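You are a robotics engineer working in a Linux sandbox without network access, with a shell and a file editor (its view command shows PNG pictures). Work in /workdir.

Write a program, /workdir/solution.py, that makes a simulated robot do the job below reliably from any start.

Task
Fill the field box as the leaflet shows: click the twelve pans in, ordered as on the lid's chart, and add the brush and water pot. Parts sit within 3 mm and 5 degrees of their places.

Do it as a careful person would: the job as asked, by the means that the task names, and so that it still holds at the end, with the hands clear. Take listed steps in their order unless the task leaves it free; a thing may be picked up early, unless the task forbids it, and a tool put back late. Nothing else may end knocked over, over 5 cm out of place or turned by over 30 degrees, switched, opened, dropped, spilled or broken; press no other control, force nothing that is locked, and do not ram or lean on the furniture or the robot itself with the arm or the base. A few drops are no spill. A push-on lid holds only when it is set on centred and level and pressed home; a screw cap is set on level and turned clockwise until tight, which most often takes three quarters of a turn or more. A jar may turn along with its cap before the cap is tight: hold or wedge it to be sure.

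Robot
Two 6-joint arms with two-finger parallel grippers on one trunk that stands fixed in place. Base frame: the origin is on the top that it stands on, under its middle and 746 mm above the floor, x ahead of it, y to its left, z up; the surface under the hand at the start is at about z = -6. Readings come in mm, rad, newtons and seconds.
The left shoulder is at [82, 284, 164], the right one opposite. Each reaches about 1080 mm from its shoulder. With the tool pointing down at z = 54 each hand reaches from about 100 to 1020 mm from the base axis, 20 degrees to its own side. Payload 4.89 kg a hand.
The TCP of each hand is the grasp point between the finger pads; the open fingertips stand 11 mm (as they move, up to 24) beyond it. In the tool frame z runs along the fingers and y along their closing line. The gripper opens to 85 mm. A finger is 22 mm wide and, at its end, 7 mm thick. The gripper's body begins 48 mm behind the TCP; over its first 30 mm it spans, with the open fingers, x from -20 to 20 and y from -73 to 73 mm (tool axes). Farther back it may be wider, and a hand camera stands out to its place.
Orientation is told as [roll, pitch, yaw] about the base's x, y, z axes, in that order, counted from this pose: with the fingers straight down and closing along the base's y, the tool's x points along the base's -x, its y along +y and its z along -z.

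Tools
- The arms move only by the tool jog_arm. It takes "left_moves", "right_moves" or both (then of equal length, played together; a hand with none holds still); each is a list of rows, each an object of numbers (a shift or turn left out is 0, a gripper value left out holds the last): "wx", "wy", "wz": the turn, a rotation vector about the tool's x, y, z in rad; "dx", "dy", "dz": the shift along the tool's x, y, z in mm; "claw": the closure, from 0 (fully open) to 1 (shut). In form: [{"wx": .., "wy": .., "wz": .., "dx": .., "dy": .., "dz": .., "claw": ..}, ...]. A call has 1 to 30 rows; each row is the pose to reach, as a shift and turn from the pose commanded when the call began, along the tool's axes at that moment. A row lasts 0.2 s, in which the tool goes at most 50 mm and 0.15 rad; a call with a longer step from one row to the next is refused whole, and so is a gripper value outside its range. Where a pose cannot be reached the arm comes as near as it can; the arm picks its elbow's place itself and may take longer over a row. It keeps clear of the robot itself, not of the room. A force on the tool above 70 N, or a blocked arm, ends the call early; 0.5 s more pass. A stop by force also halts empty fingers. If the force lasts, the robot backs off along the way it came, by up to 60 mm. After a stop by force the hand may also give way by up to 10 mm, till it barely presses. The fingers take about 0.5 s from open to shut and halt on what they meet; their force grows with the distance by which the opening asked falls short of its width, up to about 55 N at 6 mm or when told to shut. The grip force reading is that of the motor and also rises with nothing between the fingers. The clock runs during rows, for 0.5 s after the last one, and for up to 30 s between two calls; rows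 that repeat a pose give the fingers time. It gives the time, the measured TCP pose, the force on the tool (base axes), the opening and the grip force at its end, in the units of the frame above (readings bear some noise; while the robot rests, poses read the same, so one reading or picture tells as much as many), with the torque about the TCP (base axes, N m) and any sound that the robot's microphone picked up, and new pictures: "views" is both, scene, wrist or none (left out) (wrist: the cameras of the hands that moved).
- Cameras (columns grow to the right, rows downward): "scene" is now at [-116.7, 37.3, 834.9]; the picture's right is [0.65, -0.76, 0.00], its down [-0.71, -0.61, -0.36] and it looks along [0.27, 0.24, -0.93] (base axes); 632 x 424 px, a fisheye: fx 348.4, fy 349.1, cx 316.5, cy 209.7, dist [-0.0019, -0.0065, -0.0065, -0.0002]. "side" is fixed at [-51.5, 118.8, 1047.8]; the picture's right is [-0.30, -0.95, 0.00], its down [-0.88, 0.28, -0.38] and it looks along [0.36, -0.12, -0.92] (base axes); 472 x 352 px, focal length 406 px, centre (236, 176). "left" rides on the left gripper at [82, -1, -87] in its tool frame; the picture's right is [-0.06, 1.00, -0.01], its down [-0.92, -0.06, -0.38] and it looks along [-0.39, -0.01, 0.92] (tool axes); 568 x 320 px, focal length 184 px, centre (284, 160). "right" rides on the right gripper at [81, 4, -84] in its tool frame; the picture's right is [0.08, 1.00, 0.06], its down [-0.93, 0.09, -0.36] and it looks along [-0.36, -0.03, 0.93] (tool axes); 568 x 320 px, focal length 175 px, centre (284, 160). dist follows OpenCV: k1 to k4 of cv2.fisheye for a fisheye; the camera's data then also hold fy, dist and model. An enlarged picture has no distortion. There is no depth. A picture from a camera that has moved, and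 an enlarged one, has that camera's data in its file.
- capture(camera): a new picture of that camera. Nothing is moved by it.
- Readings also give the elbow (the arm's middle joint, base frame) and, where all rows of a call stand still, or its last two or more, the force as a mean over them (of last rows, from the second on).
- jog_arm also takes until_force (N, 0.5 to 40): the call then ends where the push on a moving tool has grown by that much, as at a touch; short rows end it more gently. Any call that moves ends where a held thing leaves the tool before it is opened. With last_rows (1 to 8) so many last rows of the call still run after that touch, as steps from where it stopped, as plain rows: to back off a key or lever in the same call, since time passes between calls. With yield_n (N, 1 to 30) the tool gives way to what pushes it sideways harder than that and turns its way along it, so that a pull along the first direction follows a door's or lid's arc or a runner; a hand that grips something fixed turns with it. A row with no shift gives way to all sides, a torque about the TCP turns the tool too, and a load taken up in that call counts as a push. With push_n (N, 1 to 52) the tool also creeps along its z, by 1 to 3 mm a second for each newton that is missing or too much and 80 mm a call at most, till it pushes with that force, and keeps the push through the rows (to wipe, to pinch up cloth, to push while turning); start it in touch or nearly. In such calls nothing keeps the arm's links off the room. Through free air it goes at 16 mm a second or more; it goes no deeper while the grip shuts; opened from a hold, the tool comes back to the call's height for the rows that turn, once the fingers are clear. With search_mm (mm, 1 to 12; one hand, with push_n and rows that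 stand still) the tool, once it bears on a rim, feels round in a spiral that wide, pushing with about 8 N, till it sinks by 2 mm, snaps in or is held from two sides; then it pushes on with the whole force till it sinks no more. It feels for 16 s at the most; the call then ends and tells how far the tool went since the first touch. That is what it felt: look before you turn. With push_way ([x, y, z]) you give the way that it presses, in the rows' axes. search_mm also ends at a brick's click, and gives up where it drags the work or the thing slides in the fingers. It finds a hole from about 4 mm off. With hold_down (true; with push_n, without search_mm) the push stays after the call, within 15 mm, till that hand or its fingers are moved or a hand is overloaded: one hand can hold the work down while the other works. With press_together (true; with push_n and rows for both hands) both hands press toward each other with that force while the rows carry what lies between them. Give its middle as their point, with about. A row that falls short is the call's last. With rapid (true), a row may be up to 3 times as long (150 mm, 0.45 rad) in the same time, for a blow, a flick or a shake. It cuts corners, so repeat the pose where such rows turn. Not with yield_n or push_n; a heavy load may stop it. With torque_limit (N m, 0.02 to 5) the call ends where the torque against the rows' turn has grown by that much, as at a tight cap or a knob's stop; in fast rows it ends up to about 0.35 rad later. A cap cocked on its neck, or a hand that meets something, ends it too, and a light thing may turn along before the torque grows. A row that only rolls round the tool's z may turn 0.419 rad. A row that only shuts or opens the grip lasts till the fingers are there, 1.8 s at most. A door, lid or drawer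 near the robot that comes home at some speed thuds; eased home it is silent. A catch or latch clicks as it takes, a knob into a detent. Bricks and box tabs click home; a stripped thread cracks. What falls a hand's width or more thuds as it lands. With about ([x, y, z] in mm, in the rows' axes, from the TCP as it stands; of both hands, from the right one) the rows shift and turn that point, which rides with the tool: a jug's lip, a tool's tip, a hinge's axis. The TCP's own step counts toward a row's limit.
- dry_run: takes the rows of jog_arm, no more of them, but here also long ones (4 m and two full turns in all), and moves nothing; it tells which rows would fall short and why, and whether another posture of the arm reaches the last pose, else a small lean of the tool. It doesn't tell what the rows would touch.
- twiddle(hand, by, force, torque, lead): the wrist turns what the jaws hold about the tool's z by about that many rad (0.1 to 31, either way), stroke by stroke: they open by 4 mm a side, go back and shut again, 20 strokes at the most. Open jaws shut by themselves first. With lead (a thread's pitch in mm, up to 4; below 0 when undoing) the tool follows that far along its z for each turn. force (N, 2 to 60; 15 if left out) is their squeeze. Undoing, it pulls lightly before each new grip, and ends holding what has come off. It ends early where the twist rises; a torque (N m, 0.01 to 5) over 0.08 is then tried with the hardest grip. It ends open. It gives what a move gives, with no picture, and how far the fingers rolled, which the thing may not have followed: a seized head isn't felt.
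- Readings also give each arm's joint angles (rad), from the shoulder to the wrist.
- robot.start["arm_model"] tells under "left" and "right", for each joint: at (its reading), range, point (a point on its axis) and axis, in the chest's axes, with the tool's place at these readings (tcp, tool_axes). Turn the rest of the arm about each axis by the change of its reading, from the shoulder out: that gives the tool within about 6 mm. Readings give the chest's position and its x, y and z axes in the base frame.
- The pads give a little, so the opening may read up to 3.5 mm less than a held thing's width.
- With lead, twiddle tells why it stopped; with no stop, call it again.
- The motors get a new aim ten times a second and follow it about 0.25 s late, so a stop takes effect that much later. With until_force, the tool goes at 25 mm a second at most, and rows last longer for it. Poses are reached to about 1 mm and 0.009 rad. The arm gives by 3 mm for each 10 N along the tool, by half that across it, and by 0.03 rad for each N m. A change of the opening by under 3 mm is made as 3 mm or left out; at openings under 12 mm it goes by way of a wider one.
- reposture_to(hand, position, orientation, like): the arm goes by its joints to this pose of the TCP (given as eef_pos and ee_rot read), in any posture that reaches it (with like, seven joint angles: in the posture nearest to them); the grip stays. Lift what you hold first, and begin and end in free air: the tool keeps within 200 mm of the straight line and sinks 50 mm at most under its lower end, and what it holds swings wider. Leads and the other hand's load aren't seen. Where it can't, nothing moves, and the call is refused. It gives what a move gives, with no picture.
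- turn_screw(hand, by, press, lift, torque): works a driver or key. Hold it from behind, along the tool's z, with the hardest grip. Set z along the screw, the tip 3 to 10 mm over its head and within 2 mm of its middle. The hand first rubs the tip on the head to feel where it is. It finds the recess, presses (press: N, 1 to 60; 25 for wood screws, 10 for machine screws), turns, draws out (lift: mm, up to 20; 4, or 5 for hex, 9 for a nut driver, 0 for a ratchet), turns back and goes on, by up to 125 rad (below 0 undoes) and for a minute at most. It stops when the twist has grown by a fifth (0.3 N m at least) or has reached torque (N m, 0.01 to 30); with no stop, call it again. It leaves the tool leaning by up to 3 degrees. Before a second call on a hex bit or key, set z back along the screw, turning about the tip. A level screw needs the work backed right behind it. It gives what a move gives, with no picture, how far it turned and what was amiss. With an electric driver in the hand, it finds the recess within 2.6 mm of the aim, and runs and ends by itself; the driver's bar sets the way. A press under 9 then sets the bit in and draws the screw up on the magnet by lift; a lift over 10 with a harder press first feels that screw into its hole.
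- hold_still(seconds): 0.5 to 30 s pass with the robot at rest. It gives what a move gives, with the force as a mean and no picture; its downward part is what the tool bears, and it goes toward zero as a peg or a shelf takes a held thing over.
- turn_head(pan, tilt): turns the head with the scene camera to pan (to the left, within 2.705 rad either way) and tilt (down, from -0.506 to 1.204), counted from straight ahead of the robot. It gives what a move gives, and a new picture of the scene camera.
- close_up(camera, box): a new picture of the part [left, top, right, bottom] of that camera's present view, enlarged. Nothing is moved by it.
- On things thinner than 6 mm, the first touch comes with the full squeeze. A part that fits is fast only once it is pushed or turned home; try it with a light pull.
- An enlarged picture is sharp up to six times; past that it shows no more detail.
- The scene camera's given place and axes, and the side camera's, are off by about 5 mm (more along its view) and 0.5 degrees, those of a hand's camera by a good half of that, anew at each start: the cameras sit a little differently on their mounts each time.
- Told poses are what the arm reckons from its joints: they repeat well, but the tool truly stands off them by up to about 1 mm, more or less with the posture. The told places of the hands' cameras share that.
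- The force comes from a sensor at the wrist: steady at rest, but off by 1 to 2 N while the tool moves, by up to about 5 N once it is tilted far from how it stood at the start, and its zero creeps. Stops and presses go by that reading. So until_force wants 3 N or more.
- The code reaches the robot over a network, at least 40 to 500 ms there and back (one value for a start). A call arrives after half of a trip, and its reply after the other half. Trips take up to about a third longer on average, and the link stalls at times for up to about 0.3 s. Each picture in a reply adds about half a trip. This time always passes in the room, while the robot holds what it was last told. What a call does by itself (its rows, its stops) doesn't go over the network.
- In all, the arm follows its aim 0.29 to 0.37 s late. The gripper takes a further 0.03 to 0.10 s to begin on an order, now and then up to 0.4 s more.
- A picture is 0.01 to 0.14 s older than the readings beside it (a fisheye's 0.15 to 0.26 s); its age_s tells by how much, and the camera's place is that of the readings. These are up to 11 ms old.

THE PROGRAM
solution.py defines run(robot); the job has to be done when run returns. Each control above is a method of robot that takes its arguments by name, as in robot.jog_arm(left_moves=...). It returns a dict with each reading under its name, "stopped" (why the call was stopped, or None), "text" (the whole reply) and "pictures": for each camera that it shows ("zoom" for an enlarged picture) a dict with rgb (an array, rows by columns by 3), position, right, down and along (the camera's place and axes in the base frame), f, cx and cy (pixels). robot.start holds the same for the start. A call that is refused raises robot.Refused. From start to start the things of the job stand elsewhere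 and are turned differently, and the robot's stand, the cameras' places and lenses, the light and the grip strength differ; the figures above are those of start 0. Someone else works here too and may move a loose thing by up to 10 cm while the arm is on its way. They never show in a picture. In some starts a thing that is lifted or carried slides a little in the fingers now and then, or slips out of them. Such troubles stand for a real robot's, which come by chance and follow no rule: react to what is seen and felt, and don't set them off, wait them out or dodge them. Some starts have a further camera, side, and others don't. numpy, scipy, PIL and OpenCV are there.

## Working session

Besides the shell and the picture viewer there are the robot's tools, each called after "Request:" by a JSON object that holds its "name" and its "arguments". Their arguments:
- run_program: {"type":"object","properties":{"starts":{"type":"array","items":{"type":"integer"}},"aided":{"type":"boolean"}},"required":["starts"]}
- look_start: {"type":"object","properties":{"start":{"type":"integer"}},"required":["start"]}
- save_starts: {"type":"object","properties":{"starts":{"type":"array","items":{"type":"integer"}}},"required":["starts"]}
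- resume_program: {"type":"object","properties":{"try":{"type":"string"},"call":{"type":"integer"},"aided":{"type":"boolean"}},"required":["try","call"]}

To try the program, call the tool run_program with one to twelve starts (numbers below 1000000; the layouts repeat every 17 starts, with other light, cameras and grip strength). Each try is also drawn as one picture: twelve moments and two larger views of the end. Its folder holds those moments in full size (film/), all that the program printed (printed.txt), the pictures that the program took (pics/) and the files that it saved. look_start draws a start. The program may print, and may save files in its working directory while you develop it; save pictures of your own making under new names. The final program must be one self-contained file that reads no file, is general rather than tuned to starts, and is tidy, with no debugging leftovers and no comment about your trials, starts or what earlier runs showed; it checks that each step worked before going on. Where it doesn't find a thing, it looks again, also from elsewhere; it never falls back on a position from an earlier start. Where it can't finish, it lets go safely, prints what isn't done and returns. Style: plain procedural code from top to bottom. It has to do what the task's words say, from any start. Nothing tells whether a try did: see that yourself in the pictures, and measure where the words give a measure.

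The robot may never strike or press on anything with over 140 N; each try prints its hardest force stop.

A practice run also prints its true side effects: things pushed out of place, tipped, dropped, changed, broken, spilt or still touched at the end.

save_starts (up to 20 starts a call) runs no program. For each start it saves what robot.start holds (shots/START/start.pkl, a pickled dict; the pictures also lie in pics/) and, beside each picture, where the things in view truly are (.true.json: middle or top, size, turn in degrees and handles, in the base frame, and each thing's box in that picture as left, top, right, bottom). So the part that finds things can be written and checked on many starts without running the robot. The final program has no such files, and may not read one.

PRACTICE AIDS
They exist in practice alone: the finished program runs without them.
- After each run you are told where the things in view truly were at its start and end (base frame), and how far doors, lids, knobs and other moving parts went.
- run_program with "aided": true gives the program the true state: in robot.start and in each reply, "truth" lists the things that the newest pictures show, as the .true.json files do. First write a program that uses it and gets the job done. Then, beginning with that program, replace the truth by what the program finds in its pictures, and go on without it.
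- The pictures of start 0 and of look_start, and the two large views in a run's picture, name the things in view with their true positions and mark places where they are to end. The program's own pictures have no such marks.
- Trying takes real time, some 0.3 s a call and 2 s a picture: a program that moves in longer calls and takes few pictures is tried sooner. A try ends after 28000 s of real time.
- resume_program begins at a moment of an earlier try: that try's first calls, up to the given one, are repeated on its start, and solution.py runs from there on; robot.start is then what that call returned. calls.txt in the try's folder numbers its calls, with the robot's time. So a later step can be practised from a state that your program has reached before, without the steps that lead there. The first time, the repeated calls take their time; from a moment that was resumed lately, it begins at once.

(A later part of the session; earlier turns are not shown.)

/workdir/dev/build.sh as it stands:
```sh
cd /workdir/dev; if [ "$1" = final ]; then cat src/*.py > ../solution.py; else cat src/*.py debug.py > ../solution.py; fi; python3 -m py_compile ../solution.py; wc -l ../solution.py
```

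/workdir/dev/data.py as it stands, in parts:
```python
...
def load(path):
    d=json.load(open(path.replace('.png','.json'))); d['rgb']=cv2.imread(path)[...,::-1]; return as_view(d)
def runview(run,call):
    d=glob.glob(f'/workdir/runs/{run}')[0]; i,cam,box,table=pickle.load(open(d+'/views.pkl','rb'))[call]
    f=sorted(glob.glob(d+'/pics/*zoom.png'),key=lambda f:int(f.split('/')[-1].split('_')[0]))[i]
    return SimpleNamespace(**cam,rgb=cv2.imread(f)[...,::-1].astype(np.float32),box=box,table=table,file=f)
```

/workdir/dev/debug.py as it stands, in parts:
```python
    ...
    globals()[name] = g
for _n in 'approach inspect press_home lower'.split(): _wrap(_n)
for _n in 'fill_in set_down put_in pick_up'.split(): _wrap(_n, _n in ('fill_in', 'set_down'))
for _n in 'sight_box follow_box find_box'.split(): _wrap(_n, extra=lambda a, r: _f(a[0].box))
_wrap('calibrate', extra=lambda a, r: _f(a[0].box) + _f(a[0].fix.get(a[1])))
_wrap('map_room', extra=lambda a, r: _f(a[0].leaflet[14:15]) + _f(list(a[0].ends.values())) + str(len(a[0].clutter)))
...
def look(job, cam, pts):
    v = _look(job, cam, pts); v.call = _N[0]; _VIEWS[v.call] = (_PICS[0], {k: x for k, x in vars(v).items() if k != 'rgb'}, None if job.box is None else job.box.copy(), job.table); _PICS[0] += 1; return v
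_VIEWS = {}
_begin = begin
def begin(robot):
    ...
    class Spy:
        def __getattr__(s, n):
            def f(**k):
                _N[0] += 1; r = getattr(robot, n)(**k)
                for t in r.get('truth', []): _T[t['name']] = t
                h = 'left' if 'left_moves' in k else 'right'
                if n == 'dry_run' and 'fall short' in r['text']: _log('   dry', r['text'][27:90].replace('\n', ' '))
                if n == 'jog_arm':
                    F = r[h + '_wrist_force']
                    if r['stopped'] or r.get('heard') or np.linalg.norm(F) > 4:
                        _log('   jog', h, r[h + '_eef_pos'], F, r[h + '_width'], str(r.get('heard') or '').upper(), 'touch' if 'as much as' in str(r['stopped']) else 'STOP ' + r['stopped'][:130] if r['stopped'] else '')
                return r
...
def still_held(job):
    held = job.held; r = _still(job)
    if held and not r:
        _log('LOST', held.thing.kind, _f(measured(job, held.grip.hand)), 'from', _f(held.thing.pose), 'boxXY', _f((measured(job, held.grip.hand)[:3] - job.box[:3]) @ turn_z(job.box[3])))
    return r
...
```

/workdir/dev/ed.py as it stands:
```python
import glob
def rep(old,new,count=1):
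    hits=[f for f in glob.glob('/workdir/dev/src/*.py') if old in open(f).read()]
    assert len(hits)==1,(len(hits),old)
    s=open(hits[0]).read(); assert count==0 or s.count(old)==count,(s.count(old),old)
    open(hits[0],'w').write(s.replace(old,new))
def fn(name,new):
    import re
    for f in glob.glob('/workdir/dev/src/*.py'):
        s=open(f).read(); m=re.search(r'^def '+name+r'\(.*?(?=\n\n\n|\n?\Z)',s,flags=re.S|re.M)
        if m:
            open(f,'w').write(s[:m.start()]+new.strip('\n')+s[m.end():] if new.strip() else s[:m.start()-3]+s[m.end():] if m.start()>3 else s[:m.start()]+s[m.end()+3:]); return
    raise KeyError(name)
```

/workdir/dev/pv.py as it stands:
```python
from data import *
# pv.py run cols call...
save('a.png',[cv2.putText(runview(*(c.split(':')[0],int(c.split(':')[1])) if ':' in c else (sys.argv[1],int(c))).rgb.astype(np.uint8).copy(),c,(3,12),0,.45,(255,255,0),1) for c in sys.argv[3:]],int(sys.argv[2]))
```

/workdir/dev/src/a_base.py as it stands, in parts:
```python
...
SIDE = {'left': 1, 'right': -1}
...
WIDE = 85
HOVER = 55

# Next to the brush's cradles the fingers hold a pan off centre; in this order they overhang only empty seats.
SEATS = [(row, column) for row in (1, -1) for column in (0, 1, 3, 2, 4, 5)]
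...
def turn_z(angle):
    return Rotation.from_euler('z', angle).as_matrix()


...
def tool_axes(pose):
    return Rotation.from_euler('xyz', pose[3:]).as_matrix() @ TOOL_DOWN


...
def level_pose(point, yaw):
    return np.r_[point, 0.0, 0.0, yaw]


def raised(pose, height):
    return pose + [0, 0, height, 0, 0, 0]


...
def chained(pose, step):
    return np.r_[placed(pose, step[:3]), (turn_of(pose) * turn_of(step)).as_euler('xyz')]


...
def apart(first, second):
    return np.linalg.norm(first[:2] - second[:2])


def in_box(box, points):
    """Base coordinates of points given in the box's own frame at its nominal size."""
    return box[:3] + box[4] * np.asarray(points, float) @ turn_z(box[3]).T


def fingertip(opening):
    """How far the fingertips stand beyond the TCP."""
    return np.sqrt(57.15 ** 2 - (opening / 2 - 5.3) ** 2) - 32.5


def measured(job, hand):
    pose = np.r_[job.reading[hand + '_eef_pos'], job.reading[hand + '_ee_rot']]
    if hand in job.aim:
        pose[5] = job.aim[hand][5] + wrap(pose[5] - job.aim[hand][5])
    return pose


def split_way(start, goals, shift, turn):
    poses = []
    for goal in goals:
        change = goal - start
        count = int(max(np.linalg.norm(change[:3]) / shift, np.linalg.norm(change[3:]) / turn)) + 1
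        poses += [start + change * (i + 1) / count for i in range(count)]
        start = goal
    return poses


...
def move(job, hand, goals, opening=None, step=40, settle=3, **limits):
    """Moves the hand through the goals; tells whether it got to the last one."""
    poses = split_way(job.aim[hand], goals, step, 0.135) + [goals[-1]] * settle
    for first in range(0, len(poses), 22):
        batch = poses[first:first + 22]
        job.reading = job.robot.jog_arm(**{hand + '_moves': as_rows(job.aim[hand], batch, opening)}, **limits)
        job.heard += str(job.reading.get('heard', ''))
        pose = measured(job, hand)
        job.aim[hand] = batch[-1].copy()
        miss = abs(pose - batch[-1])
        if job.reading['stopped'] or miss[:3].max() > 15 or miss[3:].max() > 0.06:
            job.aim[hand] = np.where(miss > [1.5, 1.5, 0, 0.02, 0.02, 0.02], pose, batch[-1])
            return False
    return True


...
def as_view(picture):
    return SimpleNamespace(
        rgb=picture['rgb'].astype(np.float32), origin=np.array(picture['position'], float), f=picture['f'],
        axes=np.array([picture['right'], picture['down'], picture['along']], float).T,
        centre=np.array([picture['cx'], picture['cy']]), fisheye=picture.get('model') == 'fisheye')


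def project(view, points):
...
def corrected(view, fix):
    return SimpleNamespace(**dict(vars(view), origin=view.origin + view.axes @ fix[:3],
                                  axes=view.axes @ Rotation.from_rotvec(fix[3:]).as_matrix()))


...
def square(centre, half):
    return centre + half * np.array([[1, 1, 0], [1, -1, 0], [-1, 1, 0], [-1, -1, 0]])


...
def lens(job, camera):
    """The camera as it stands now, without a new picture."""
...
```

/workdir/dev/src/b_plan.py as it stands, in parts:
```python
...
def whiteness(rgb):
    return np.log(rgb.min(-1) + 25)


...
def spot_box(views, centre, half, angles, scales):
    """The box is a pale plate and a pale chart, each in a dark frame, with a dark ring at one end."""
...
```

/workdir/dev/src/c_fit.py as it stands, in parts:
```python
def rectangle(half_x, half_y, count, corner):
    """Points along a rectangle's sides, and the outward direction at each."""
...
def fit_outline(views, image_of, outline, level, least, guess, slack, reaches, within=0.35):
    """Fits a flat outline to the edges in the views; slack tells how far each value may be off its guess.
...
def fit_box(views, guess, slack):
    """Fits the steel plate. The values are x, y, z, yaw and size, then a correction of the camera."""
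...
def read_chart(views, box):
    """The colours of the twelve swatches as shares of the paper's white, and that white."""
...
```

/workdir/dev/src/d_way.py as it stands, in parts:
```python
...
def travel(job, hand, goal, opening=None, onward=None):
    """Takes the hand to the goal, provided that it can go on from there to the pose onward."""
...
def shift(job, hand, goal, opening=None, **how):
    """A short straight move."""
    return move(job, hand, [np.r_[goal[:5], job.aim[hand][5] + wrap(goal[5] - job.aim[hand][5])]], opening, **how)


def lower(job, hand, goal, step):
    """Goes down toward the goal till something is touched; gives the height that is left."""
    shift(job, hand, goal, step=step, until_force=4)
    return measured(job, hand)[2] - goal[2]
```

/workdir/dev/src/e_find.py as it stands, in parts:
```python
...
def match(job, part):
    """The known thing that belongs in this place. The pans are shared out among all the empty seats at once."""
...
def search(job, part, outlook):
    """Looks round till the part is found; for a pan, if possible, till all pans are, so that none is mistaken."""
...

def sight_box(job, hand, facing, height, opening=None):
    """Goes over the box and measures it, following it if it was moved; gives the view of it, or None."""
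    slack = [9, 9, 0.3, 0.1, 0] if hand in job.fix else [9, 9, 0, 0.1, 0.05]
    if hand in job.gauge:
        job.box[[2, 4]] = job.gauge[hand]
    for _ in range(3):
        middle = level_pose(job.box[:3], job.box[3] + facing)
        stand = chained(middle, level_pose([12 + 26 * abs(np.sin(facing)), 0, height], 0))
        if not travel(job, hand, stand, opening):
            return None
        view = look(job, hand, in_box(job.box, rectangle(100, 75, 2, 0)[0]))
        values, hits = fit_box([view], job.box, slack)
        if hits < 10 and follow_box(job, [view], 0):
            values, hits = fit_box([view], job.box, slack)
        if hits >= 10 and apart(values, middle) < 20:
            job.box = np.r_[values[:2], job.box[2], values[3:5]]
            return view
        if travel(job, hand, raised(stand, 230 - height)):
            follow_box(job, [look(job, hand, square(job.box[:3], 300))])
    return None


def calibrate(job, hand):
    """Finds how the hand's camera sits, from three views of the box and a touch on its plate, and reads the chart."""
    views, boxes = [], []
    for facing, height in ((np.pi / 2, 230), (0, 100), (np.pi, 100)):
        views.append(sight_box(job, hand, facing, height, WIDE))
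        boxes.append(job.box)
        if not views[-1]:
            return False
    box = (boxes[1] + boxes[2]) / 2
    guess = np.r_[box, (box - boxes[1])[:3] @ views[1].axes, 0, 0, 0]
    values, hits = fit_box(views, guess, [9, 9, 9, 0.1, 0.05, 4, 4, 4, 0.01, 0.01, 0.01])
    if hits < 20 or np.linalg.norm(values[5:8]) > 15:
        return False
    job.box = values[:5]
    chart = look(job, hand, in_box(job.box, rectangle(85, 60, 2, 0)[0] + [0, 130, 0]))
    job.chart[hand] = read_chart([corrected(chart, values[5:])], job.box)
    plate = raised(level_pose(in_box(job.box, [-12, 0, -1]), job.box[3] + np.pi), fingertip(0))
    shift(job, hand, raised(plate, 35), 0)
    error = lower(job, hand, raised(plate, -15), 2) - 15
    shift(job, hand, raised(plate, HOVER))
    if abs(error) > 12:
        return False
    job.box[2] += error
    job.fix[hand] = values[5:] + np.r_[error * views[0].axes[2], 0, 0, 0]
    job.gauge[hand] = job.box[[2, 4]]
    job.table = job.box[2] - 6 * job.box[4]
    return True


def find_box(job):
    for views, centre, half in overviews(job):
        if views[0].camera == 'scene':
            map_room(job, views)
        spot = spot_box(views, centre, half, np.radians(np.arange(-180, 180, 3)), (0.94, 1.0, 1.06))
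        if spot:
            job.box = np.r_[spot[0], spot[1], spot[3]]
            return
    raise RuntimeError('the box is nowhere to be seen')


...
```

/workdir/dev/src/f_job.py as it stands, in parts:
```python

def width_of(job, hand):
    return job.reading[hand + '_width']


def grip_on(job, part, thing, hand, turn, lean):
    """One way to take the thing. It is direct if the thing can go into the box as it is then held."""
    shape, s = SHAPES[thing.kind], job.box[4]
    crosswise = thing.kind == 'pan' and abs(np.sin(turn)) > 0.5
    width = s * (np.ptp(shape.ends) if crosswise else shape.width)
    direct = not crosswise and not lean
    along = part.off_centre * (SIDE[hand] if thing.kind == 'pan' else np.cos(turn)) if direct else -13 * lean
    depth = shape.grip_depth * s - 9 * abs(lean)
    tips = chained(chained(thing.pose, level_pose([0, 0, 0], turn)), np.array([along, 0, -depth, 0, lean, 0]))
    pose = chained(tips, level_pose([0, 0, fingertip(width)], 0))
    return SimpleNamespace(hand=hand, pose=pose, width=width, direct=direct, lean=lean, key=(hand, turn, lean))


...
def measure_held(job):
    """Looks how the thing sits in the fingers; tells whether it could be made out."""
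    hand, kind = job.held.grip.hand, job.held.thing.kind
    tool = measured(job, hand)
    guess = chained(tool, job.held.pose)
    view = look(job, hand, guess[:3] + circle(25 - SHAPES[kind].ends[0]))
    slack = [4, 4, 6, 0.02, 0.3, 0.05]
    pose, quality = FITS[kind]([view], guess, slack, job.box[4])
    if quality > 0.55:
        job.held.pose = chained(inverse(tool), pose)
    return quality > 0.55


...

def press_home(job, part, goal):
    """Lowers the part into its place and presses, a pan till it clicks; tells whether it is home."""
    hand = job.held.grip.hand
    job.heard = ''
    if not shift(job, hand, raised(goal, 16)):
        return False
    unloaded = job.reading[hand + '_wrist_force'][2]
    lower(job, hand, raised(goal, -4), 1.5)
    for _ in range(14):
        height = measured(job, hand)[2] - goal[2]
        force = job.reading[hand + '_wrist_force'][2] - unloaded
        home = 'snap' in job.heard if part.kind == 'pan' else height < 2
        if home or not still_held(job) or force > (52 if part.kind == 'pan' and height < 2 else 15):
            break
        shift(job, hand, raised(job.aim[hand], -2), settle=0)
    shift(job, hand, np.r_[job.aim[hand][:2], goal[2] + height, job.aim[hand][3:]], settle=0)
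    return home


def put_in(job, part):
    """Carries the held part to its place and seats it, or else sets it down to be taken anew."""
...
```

View /workdir/dev/a.png

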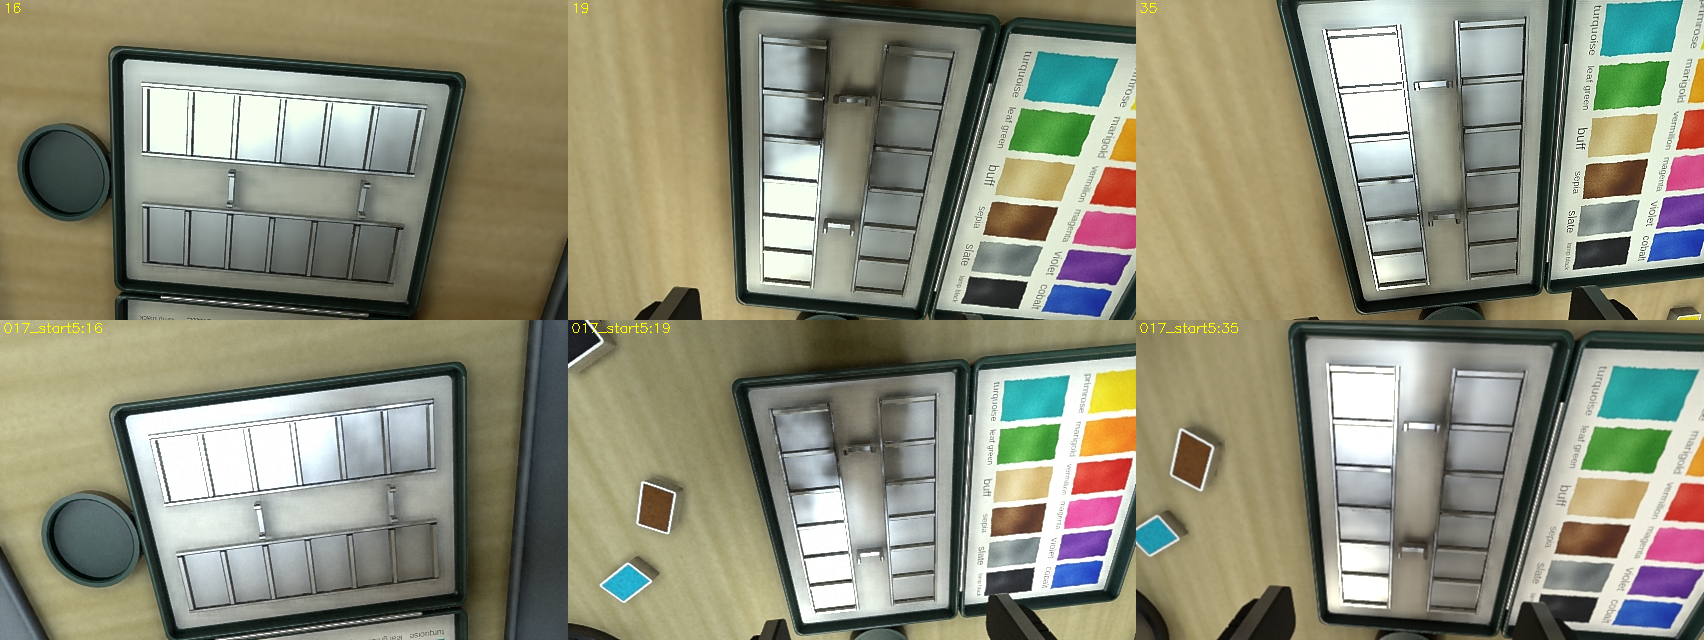

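```bash
cd /workdir/dev; cat summ3.py; ls ../shots | head -50; ls ../shots/2 ../shots/2/pics; python3 - <<'E'
import json,glob
for n in range(17):
    for f in glob.glob(f'/workdir/shots/{n}/pics/*.true.json'):
        T=json.load(open(f))
        T=T if isinstance(T,list) else T.get('things',T)
        b=[t for t in T if t['name']=='field box']
        if b: print(n,{k:v for k,v in b[0].items() if k in('centre','size','yaw')}); break
E
```

```text
import pickle,json,glob,numpy as np,sys
for s in sorted(map(int,[f.split('/')[-1] for f in glob.glob('shots/*')])):
    if s>16 and len(sys.argv)<2: continue
    d=pickle.load(open(f'shots/{s}/start.pkl','rb'))
    th={}
    for f in glob.glob(f'shots/{s}/pics/*.true.json'):
        for t in json.load(open(f))['things']: th[t['name']]=t
    P=np.array([t['centre'] for n,t in th.items() if 'paint pan' in n])
    D=np.linalg.norm(P[:,None,:2]-P[None,:,:2],axis=2)+1e3*np.eye(len(P))
    print(s,'L',np.round(d['left_eef_pos']).astype(int),'R',np.round(d['right_eef_pos']).astype(int),' '.join(f"{n.split()[-1]}{[int(v) for v in t['centre'][:2]]}/{int(t['yaw'])}".replace(' ','')+(str([int(v) for v in t['size']]).replace(' ','') if n.split()[-1] not in('box','brush','pot','leaflet') else '') for n,t in sorted(th.items()) if 'yaw' in t and 'paint pan' not in n),'pans',len(P),P[:,:2].min(0),P[:,:2].max(0),'gap',int(D.min()),'tilt',max(t['tilt'] for t in th.values() if 'tilt' in t))
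0
1
10
1000
11
12
13
14
15
16
17
18
19
2
20
20001
21
22
23
24
25
3
300002
34
35
36
37
4
5
51
52
6
68
7
8
9
999999
../shots/2:
pics
start.pkl

../shots/2/pics:
000_left.json
000_left.png
000_left.true.json
000_right.json
000_right.png
000_right.true.json
000_scene.json
000_scene.png
000_scene.true.json
000_side.json
000_side.png
000_side.true.json
0 {'centre': [291.0, 66.0, 4.0], 'size': [213.0, 118.0, 19.0], 'yaw': -100.0}
1 {'centre': [317.0, -16.0, 7.0], 'size': [224.0, 124.0, 20.0], 'yaw': -84.0}
2 {'centre': [299.0, -109.0, 5.0], 'size': [216.0, 120.0, 19.0], 'yaw': -90.0}
3 {'centre': [220.0, 65.0, 6.0], 'size': [237.0, 132.0, 21.0], 'yaw': -97.0}
4 {'centre': [289.0, -83.0, 10.0], 'size': [236.0, 131.0, 21.0], 'yaw': -77.0}
5 {'centre': [247.0, 109.0, 2.0], 'size': [235.0, 130.0, 21.0], 'yaw': -86.0}
6 {'centre': [307.0, 14.0, 3.0], 'size': [225.0, 125.0, 20.0], 'yaw': -92.0}
7 {'centre': [302.0, -45.0, 8.0], 'size': [219.0, 122.0, 19.0], 'yaw': -74.0}
8 {'centre': [333.0, 42.0, 4.0], 'size': [233.0, 129.0, 21.0], 'yaw': -95.0}
9 {'centre': [286.0, -93.0, 3.0], 'size': [213.0, 118.0, 19.0], 'yaw': -92.0}
10 {'centre': [309.0, -81.0, 8.0], 'size': [222.0, 123.0, 20.0], 'yaw': -93.0}
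11 {'centre': [296.0, -84.0, 1.0], 'size': [229.0, 127.0, 20.0], 'yaw': -88.0}
12 {'centre': [252.0, -36.0, 1.0], 'size': [218.0, 121.0, 19.0], 'yaw': -82.0}
13 {'centre': [243.0, -18.0, 9.0], 'size': [221.0, 122.0, 19.0], 'yaw': -91.0}
14 {'centre': [298.0, -99.0, 7.0], 'size': [240.0, 133.0, 21.0], 'yaw': -90.0}
15 {'centre': [294.0, 56.0, 0.0], 'size': [223.0, 124.0, 20.0], 'yaw': -92.0}
16 {'centre': [294.0, -60.0, 6.0], 'size': [240.0, 133.0, 21.0], 'yaw': -84.0}
```

```bash
cd /workdir/dev; cat > t5.py <<'E'
from data import *
import re
def closed(view,box,mm):
    size=int(mm*view.f/np.linalg.norm(view.origin-box[:3])/2)*2+1
    return SimpleNamespace(**dict(vars(view),rgb=cv2.morphologyEx(view.rgb,cv2.MORPH_CLOSE,np.ones((size,size),np.uint8))))
rng=np.random.default_rng(0)
for run in ['017_start%d'%i for i in range(6)]:
    L=[l for l in open(f'/workdir/runs/{run}/log.txt') if 'sight_box' in l and '-> view' in l][:6]
    for l in L:
        c=int(re.search(r'view(\d+)',l)[1]); b=np.array(re.search(r'\[(.*?)\]',l)[1].split(),float); v=runview(run,c)
        if run[-1]=='2': b[[0,1,4]]=297,-85,.95
        if run[-1]=='5': b[[0,1,4]]=246,135.6,1.03
        sp=spot_box([v],b[:3],(220,220),b[3]+np.radians(np.arange(-4,5,2)),(0.91,0.94,.97,1,1.03,1.06,1.09))
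        g=np.r_[sp[0],sp[1],sp[3]]
        ref,h=fit_box([closed(v,g,3)],g,[9,9,0,.1,.05]); out=[]
        for mm in (0,2.5,3,3.5):
            w=closed(v,g,mm); ok=bad=0
            for k in range(12):
                r,hh=fit_box([w],ref[:5]+rng.uniform(-1,1,5)*[6,6,0,.03,.03],[9,9,0,.1,.05])
                good=apart(r,ref)<.6 and abs(r[4]-ref[4])<.01
                ok+=good; bad+=(not good) and hh>=10
            out.append((int(ok),int(bad)))
        print(run[-1],c,'spot %.2f'%sp[2],(g-ref[:5]).round(2),'fit',ref[:5].round(3),h,out)
E
python3 t5.py
```

```text
0 16 spot 0.66 [-0.02 -0.01  0.    0.   -0.02] fit [296.02  87.91   0.    -1.75   0.93] 40 [(7, 1), (11, 0), (11, 1), (12, 0)]
0 19 spot 0.68 [-0.02 -0.04  0.   -0.   -0.01] fit [293.92  89.84   0.    -1.75   0.92] 40 [(10, 0), (11, 1), (10, 1), (12, 0)]
0 23 spot 0.65 [-0.04 -0.01  0.   -0.   -0.01] fit [297.05  89.     0.    -1.75   0.92] 40 [(10, 1), (12, 0), (12, 0), (12, 0)]
0 32 spot 0.63 [-0.02 -0.04  0.    0.03  0.  ] fit [292.52  92.34  -0.7   -1.75   0.94] 40 [(9, 2), (11, 0), (12, 0), (12, 0)]
0 35 spot 0.72 [ 0.   -0.04  0.   -0.    0.  ] fit [297.8   91.84  -0.7   -1.75   0.94] 40 [(10, 0), (12, 0), (12, 0), (10, 0)]
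0 39 spot 0.69 [ 0.03 -0.06  0.    0.    0.  ] fit [293.07  86.96  -0.7   -1.75   0.94] 40 [(12, 0), (12, 0), (12, 0), (12, 0)]
1 16 spot 0.61 [-1.97 -2.    0.   -0.    0.01] fit [315.07  10.     0.    -1.47   0.99] 40 [(10, 0), (12, 0), (12, 0), (12, 0)]
1 19 spot 0.75 [ 0.01 -0.08  0.   -0.   -0.  ] fit [314.89   7.88   0.    -1.47   1.  ] 39 [(12, 0), (12, 0), (12, 0), (12, 0)]
1 23 spot 0.72 [0.03 1.99 0.   0.   0.  ] fit [313.57  11.3    0.    -1.47   1.  ] 40 [(12, 0), (12, 0), (12, 0), (12, 0)]
1 32 spot 0.63 [-0.02  0.01  0.   -0.   -0.02] fit [316.62   9.79   1.9   -1.46   0.99] 40 [(10, 0), (11, 0), (12, 0), (11, 0)]
1 35 spot 0.80 [ 0.05 -2.    0.   -0.    0.01] fit [314.75   6.6    1.9   -1.46   0.99] 37 [(11, 0), (12, 0), (12, 0), (12, 0)]
1 39 spot 0.72 [-2.04 -0.02  0.   -0.    0.01] fit [314.24  12.22   1.9   -1.46   0.99] 40 [(11, 1), (12, 0), (12, 0), (12, 0)]
2 16 spot 0.56 [-0.82  0.53  0.   -0.   -0.01] fit [301.82 -83.53   0.    -1.56   0.95] 40 [(11, 1), (11, 1), (11, 0), (12, 0)]
2 19 spot 0.68 [-0.21  0.59  0.   -0.    0.01] fit [301.21 -87.59   0.    -1.56   0.96] 30 [(9, 3), (12, 0), (11, 0), (11, 0)]
2 23 spot 0.55 [-0.62  0.9   0.    0.   -0.01] fit [297.62 -83.9    0.    -1.56   0.95] 39 [(7, 2), (11, 0), (9, 0), (10, 0)]
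2 32 spot 0.55 [ 1.    0.21  0.   -0.03 -0.02] fit [300.   -89.21   1.1   -1.57   0.96] 40 [(10, 0), (12, 0), (12, 0), (12, 0)]
2 35 spot 0.51 [-0.65  0.63  0.    0.03  0.03] fit [295.65 -87.63   1.1   -1.57   0.97] 39 [(6, 6), (11, 1), (10, 2), (11, 1)]
2 39 spot 0.45 [-0.34 -0.    0.    0.    0.03] fit [301.34 -79.     1.1   -1.57   0.97] 0 [(0, 0), (0, 0), (1, 0), (1, 0)]
3 16 spot 0.62 [ 0.01 -1.97  0.    0.03 -0.01] fit [220.59  91.87   0.    -1.7    1.04] 40 [(12, 0), (12, 0), (12, 0), (12, 0)]
3 19 spot 0.69 [ 0.01  0.05  0.    0.   -0.  ] fit [223.29  95.05   0.    -1.7    1.03] 40 [(12, 0), (12, 0), (12, 0), (12, 0)]
3 23 spot 0.67 [ 0.03 -0.03  0.   -0.   -0.01] fit [223.47  89.03   0.    -1.7    1.04] 40 [(12, 0), (11, 0), (12, 0), (12, 0)]
3 32 spot 0.60 [ 0.01 -0.04  0.    0.    0.03] fit [221.19  92.84   1.3   -1.69   1.06] 40 [(11, 0), (12, 0), (12, 0), (12, 0)]
3 35 spot 0.72 [-2.    0.02  0.   -0.    0.01] fit [224.    92.58   1.3   -1.69   1.08] 37 [(12, 0), (12, 0), (12, 0), (12, 0)]
3 39 spot 0.69 [-1.98 -0.06  0.    0.    0.01] fit [222.58  91.46   1.3   -1.69   1.08] 40 [(11, 0), (12, 0), (12, 0), (12, 0)]
4 16 spot 0.66 [ 0.01 -0.05  0.    0.03  0.02] fit [286.29 -55.55   0.    -1.35   1.04] 40 [(12, 0), (12, 0), (12, 0), (12, 0)]
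4 19 spot 0.79 [-0.01 -0.03  0.   -0.    0.01] fit [283.81 -60.87   0.    -1.35   1.05] 29 [(12, 0), (12, 0), (12, 0), (12, 0)]
4 23 spot 0.67 [ 0.02 -0.01  0.   -0.    0.01] fit [282.08 -53.39   0.    -1.35   1.05] 40 [(12, 0), (12, 0), (11, 0), (12, 0)]
4 32 spot 0.70 [ 1.96 -0.04  0.    0.03 -0.  ] fit [282.44 -55.16   5.1   -1.34   1.03] 40 [(12, 0), (12, 0), (12, 0), (12, 0)]
4 35 spot 0.77 [ 1.97 -0.01  0.   -0.   -0.  ] fit [284.53 -54.99   5.1   -1.34   1.03] 33 [(12, 0), (11, 0), (12, 0), (11, 0)]
4 39 spot 0.73 [ 0.02  0.01  0.   -0.   -0.  ] fit [282.68 -57.91   5.1   -1.34   1.03] 40 [(12, 0), (12, 0), (12, 0), (12, 0)]
5 16 spot 0.55 [-0.23  1.45  0.   -0.03 -0.01] fit [250.22 136.15   0.    -1.49   1.01] 40 [(12, 0), (12, 0), (12, 0), (12, 0)]
5 19 spot 0.72 [-0.64  0.8   0.    0.    0.01] fit [246.64 132.8    0.    -1.49   0.99] 40 [(12, 0), (11, 0), (10, 0), (12, 0)]
5 23 spot 0.67 [-1.38  1.34  0.    0.    0.01] fit [245.38 138.26   0.    -1.49   0.99] 40 [(11, 0), (12, 0), (11, 0), (12, 0)]
5 32 spot 0.66 [-0.37  0.76  0.   -0.   -0.01] fit [242.37 138.84  -2.5   -1.49   1.04] 40 [(11, 1), (12, 0), (12, 0), (12, 0)]
5 35 spot 0.66 [ 1.14  0.96  0.   -0.   -0.01] fit [248.86 138.64  -2.5   -1.49   1.04] 40 [(11, 0), (12, 0), (11, 0), (11, 0)]
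5 39 spot 0.46 [ 1.82  0.72  0.   -0.   -0.01] fit [242.18 132.88  -2.5   -1.49   1.04] 26 [(10, 0), (12, 0), (12, 0), (12, 0)]
```

```bash
cd /workdir/dev; python3 pv.py 017_start2 3 23 39 017_start5:39; python3 - <<'E'
from data import *
for s in sorted(map(int,[f.split('/')[-1] for f in glob.glob('/workdir/shots/*')])):
    d=pickle.load(open(f'/workdir/shots/{s}/start.pkl','rb')); o=[]
    for h in SIDE:
        v=as_view(d['pictures'][h]); p=np.r_[d[h+'_eef_pos'],d[h+'_ee_rot']]; A=tool_axes(p)
        org=A.T@(v.origin-p[:3]); ax=A.T@v.axes
        pit=np.degrees(np.arctan2(-ax[0,2],ax[2,2])); half=np.degrees(np.arctan(v.centre[1]/v.f))
        o.append(f'{org.round()} pitch {pit:.0f} back {half-pit:.0f} roll {np.degrees(ax[0,0]):.0f}')
    print(s,*o,v.rgb.shape[:2])
E
```

```text
0 [ 83.  -2. -87.] pitch 23 back 18 roll -3 [ 82.   4. -84.] pitch 21 back 21 roll 4 (320, 568)
1 [ 82.  -2. -85.] pitch 30 back 12 roll -2 [ 78.   5. -81.] pitch 21 back 16 roll 5 (320, 568)
2 [ 81.   1. -81.] pitch 26 back 13 roll 5 [ 79.  -5. -85.] pitch 29 back 10 roll -4 (320, 568)
3 [ 84.   4. -82.] pitch 23 back 19 roll 1 [ 77.  -2. -82.] pitch 24 back 13 roll -2 (320, 568)
4 [ 78.   3. -85.] pitch 28 back 14 roll 6 [ 81.  -2. -82.] pitch 24 back 15 roll 3 (320, 568)
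5 [ 83.  -5. -83.] pitch 25 back 11 roll -5 [ 82.   4. -87.] pitch 30 back 7 roll 2 (320, 568)
6 [ 78.   5. -80.] pitch 21 back 15 roll -3 [ 79.  -5. -84.] pitch 23 back 16 roll 2 (320, 568)
7 [ 84.  -3. -86.] pitch 21 back 20 roll -5 [ 79.  -2. -86.] pitch 28 back 8 roll 6 (320, 568)
8 [ 80.   6. -84.] pitch 26 back 11 roll 4 [ 79.   3. -81.] pitch 23 back 15 roll 0 (320, 568)
9 [ 83.   4. -82.] pitch 28 back 14 roll -6 [ 82.  -2. -82.] pitch 30 back 11 roll -1 (320, 568)
10 [ 86.   2. -85.] pitch 30 back 7 roll -4 [ 82.   4. -84.] pitch 27 back 10 roll 4 (320, 568)
11 [ 83.   3. -82.] pitch 25 back 12 roll 3 [ 80.   3. -83.] pitch 30 back 11 roll 2 (320, 568)
12 [ 76.  -5. -84.] pitch 30 back 10 roll -4 [ 77.  -2. -86.] pitch 26 back 12 roll -4 (320, 568)
13 [ 83.   1. -81.] pitch 21 back 20 roll 3 [ 83.   1. -86.] pitch 22 back 16 roll 4 (320, 568)
14 [ 77.  -6. -87.] pitch 24 back 16 roll -4 [ 85.  -2. -84.] pitch 23 back 14 roll -2 (320, 568)
15 [ 82.   1. -84.] pitch 23 back 17 roll 1 [ 77.  -4. -83.] pitch 26 back 16 roll 6 (320, 568)
16 [ 82.  -6. -83.] pitch 29 back 10 roll -2 [ 77.  -5. -86.] pitch 30 back 7 roll -2 (320, 568)
17 [ 82.   3. -81.] pitch 29 back 10 roll -5 [ 85.   5. -85.] pitch 26 back 13 roll 2 (320, 568)
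18 [ 85.   1. -87.] pitch 24 back 12 roll 5 [ 82.  -3. -85.] pitch 26 back 11 roll -3 (320, 568)
19 [ 87.  -2. -87.] pitch 25 back 16 roll -0 [ 85.   2. -86.] pitch 26 back 16 roll -2 (320, 568)
20 [ 81.  -4. -82.] pitch 28 back 9 roll -2 [ 85.   5. -85.] pitch 22 back 19 roll -1 (320, 568)
21 [ 79.  -5. -86.] pitch 24 back 15 roll -5 [ 75.  -2. -81.] pitch 28 back 9 roll 3 (320, 568)
22 [ 84.  -1. -87.] pitch 21 back 17 roll -2 [ 76.   5. -83.] pitch 27 back 10 roll 0 (320, 568)
23 [ 79.   0. -86.] pitch 28 back 10 roll -2 [ 84.   0. -86.] pitch 23 back 20 roll -5 (320, 568)
24 [ 82.   3. -87.] pitch 24 back 17 roll -2 [ 83.   4. -87.] pitch 30 back 9 roll 4 (320, 568)
25 [ 81.   3. -85.] pitch 27 back 15 roll -5 [ 77.   0. -87.] pitch 29 back 12 roll -6 (320, 568)
34 [ 77.   4. -85.] pitch 24 back 18 roll 1 [ 82.  -1. -80.] pitch 30 back 12 roll -3 (320, 568)
35 [ 81.  -4. -86.] pitch 30 back 12 roll 2 [ 77.  -3. -82.] pitch 24 back 15 roll 1 (320, 568)
36 [ 80.   1. -87.] pitch 22 back 17 roll -4 [ 79.  -5. -85.] pitch 28 back 13 roll 2 (320, 568)
37 [ 75.  -3. -82.] pitch 28 back 12 roll 3 [ 83.   1. -86.] pitch 28 back 9 roll 2 (320, 568)
51 [ 80.   6. -85.] pitch 21 back 16 roll 5 [ 79.   2. -80.] pitch 23 back 17 roll 3 (320, 568)
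52 [ 85.   1. -84.] pitch 28 back 8 roll 3 [ 79.   3. -86.] pitch 28 back 11 roll 0 (320, 568)
68 [ 75.   3. -82.] pitch 23 back 15 roll 5 [ 84.  -4. -86.] pitch 26 back 10 roll -1 (320, 568)
1000 [ 80.   3. -86.] pitch 28 back 11 roll 2 [ 83.   4. -86.] pitch 27 back 12 roll 5 (320, 568)
20001 [ 80.   2. -82.] pitch 29 back 12 roll 6 [ 75.  -4. -80.] pitch 28 back 10 roll 0 (320, 568)
300002 [ 79.   4. -85.] pitch 26 back 13 roll 1 [ 84.   4. -84.] pitch 23 back 13 roll 2 (320, 568)
999999 [ 87.  -1. -87.] pitch 22 back 18 roll 4 [ 77.   1. -82.] pitch 24 back 17 roll -1 (320, 568)
```

View /workdir/dev/a.png

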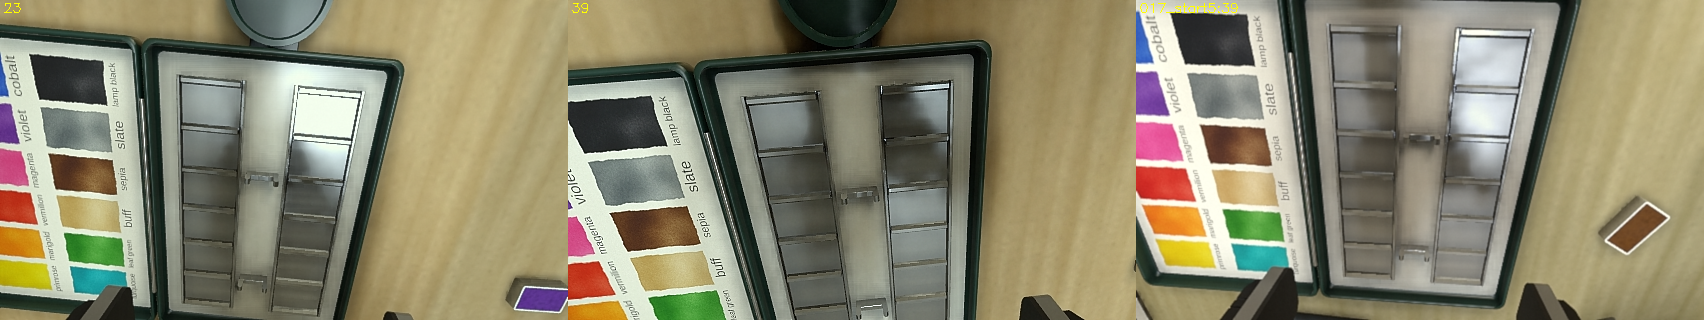

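```bash
cd /workdir/dev; cp -r src src_v1; cat > /tmp/p1.py <<'E'
import sys; sys.path.insert(0,'/workdir/dev')
from ed import *
rep('''        if job.reading['stopped'] or miss[:3].max() > 15 or miss[3:].max() > 0.06:
''','''        give = 0.4 * np.linalg.norm(force_on(job, hand))
        if job.reading['stopped'] or miss[:3].max() > 15 + give or miss[3:].max() > 0.06:
''')
rep('''def split_way(''','''def force_on(job, hand):
    return np.array(job.reading[hand + '_wrist_force'], float)


def width_of(job, hand):
    return job.reading[hand + '_width']


def split_way(''')
rep('''

def width_of(job, hand):
    return job.reading[hand + '_width']


def grip_on''','''

def grip_on''')
fn('fit_box','''
def without_lines(view, point, width):
    """The view with those dark lines wiped out that are, at the point's distance, thinner than the width."""
    size = int(width * view.f / np.linalg.norm(view.origin - point) / 2) * 2 + 1
    return SimpleNamespace(**dict(vars(view), rgb=cv2.morphologyEx(view.rgb, cv2.MORPH_CLOSE, np.ones((size, size)))))


def fit_box(views, guess, slack):
    """Fits the steel plate. The values are x, y, z, yaw and size, then a correction of the camera."""
    points, normals = rectangle(83, 57.85, 40, 4)
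    eye = (views[0].origin - guess[:3]) @ turn_z(guess[3]) / guess[4]
    open_to_view = ((eye - points) * normals).sum(1) < 0.03 * eye[2]
    points, normals = points[open_to_view], normals[open_to_view]
    values, hits = fit_outline([without_lines(view, guess[:3], 3.3) for view in views],
                               lambda v, view, p: project(corrected(view, v[5:]), in_box(v, p)),
                               (points, normals), lambda rgb: -whiteness(rgb), 0.3,
                               np.r_[guess, np.zeros(6)][:11], np.r_[slack, np.zeros(6)][:11], (5, 3, 1.5))
    sides = np.c_[normals[:, 0] != 0, normals[:, 1] > 0, normals[:, 1] < 0]
    return values, (hits @ sides.astype(int)).min()
''')
fn('follow_box','''
def follow_box(job, views, reach=130, scales=None):
    """Takes up the box's new pose if the views show that it was moved; tells whether they show it."""
    angles = job.box[3] + np.radians(np.arange(-44, 45, 2))
    spot = spot_box(views, job.box[:3], (reach + 200, reach + 200), angles, scales or job.box[4:])
    if spot:
        job.box = np.r_[spot[0], spot[1], spot[3]]
    return spot is not None
''')
fn('sight_box','''
def sight_box(job, hand, facing, height, opening=None):
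    """Goes over the box and measures it, following it if it was moved; gives the view of it, or None."""
    gauged = hand in job.gauge
    slack = [9, 9, 0.3, 0.1, 0] if gauged else [9, 9, 0, 0.1, 0.05]
    if gauged:
        job.box[[2, 4]] = job.gauge[hand]
    for _ in range(4):
        middle = level_pose(job.box[:3], job.box[3] + facing)
        camera_back = job.box[4] * (83 - 25 * abs(np.sin(facing))) - 10
        stand = chained(middle, level_pose([job.lens[hand].origin[0] - camera_back, 0, height], 0))
        if not travel(job, hand, stand, opening):
            return None
        view = look(job, hand, in_box(job.box, rectangle(103, 78, 2, 0)[0]))
        values, hits = fit_box([view], job.box, slack)
        if (hits < 18 or not gauged) and follow_box(job, [view], 0, None if gauged else SIZES):
            values, hits = fit_box([view], job.box, slack)
        if hits >= (10 if gauged else 20) and apart(values, middle) < 12:
            job.box = np.r_[values[:2], job.box[2], values[3:5]]
            return view
        if travel(job, hand, raised(stand, 230 - height)):
            follow_box(job, [look(job, hand, square(job.box[:3], 300))])
    return None
''')
fn('calibrate','''
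def calibrate(job, hand):
    """Finds how the hand's camera sits, from three views of the box and a touch on its plate, and reads the chart.

    Fails if the box is moved meanwhile.
    """
    views, boxes = [], []
    for facing, height in ((np.pi / 2, 230), (0, 100), (np.pi, 100)):
        views.append(sight_box(job, hand, facing, height, WIDE))
        boxes.append(job.box)
        if not views[-1]:
            return False
    box = (boxes[1] + boxes[2]) / 2
    guess = np.r_[box, (box - boxes[1])[:3] @ views[1].axes, 0, 0, 0]
    values, hits = fit_box(views, guess, [9, 9, 9, 0.1, 0.05, 4, 4, 4, 0.01, 0.01, 0.01])
    box, fix = values[:5], values[5:]
    if hits < 20 or np.linalg.norm(fix[:3]) > 15 or not SIZES[0] < box[4] < SIZES[-1]:
        return False
    chart = look(job, hand, in_box(box, rectangle(85, 60, 2, 0)[0] + [0, 130, 0]))
    job.chart[hand] = read_chart([corrected(chart, fix)], box)
    plate = raised(level_pose(in_box(box, [-12, 0, -1]), box[3] + np.pi), fingertip(0))
    shift(job, hand, raised(plate, 35), 0)
    error = lower(job, hand, raised(plate, -15), 2) - 15
    shift(job, hand, raised(plate, HOVER), settle=0)
    if abs(error) > 12 or not sight_box(job, hand, np.pi, 100, WIDE) or apart(job.box, boxes[2]) > 2:
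        return False
    job.box = box + [0, 0, error, 0, 0]
    job.fix[hand] = fix + np.r_[error * views[0].axes[2], 0, 0, 0]
    job.gauge[hand] = job.box[[2, 4]]
    job.table = job.box[2] - 6 * job.box[4]
    return True
''')
rep("(0.94, 1.0, 1.06))","SIZES[1:-1])")
rep("HOVER = 55\n","HOVER = 55\nSIZES = (0.88, 0.94, 1.0, 1.06, 1.12)\n")
rep('''    slack = [4, 4, 6, 0.02, 0.3, 0.05]
''','''    slack = [4, 4, 0.3, 0, 0.005, 0.05] if kind == 'brush' else [4, 4, 6, 0.02, 0.3, 0.05]
''')
fn('press_home','''
def press_home(job, part, goal):
    """Lowers the part into its place and presses, a pan till it clicks; tells whether it is home."""
    hand = job.held.grip.hand
    job.heard = ''
    if not shift(job, hand, raised(goal, 16)):
        return False
    unloaded = force_on(job, hand)
    lower(job, hand, goal + np.r_[(goal - measured(job, hand))[:2], -4, 0, 0, 0], 1.5)
    for _ in range(16):
        height = measured(job, hand)[2] - goal[2]
        force = force_on(job, hand) - unloaded
        needed = 60 if part.kind == 'pan' else 0
        if 'snap' in job.heard or not still_held(job) or force[2] > (needed if height < 2.5 else 15):
            break
        # The arm bends sideways under the load, so each step also gives way to the side force.
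        shift(job, hand, job.aim[hand] + np.r_[force[:2] / 6, -2.2, 0, 0, 0], settle=0)
    shift(job, hand, np.r_[measured(job, hand)[:3], job.aim[hand][3:]], step=4, settle=0)
    return 'snap' in job.heard if part.kind == 'pan' else height < 2.5
''')
E
python3 /tmp/p1.py; python3 - <<'E'
s=open('/workdir/dev/debug.py').read()
s=s.replace("if r['stopped'] or r.get('heard') or np.linalg.norm(F) > 4:","if r['stopped'] or r.get('heard') or np.linalg.norm(F) > 4 or _V[0]:")
s=s.replace("_VIEWS = {}\n","""_VIEWS = {}; _V = [0]
_press = press_home
def press_home(*a):
    _V[0] = 1
    try: return _press(*a)
    finally: _V[0] = 0
""")
open('/workdir/dev/debug.py','w').write(s)
E
cat > press.py <<'E'
import re,sys,glob
for f in sorted(glob.glob('/workdir/runs/'+sys.argv[1]+'/log.txt')):
    print(f.split('/')[-2]); J=[]; out=[]
    for l in open(f):
        m=re.match(r'(\d+)    jog (\w+) (\[.*?\]) (\[.*?\]) (\S+) (.*)',l)
        if m: J.append((m[2],eval(m[3]),eval(m[4]),m[6]))
        if 'measure_held' in l: J=[]
        m=re.match(r'(\d+) press_home  (.*?) \[(.*?)\] -> (\w+)',l)
        if m and len(J)>1:
            g=list(map(float,m[3].split()))
            out.append(f"{m[1]} {m[2].replace('pan ','').replace(' of the ','')[:2]}{J[0][0][0].upper()} {J[0][1][0]-g[0]:.1f},{J[0][1][1]-g[1]:.1f}>{J[1][1][0]-g[0]:.1f},{J[1][1][1]-g[1]:.1f} h{J[1][1][2]-g[2]:.1f}>{J[-2][1][2]-g[2]:.1f} F{max(j[2][2] for j in J):.0f}{'' if m[4]=='True' else ' FAIL'}")
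    print('   '+' | '.join(o for o in out if len(sys.argv)<3 or 'FAIL' in o))
E
sh build.sh
```

```text
1173 ../solution.py
```

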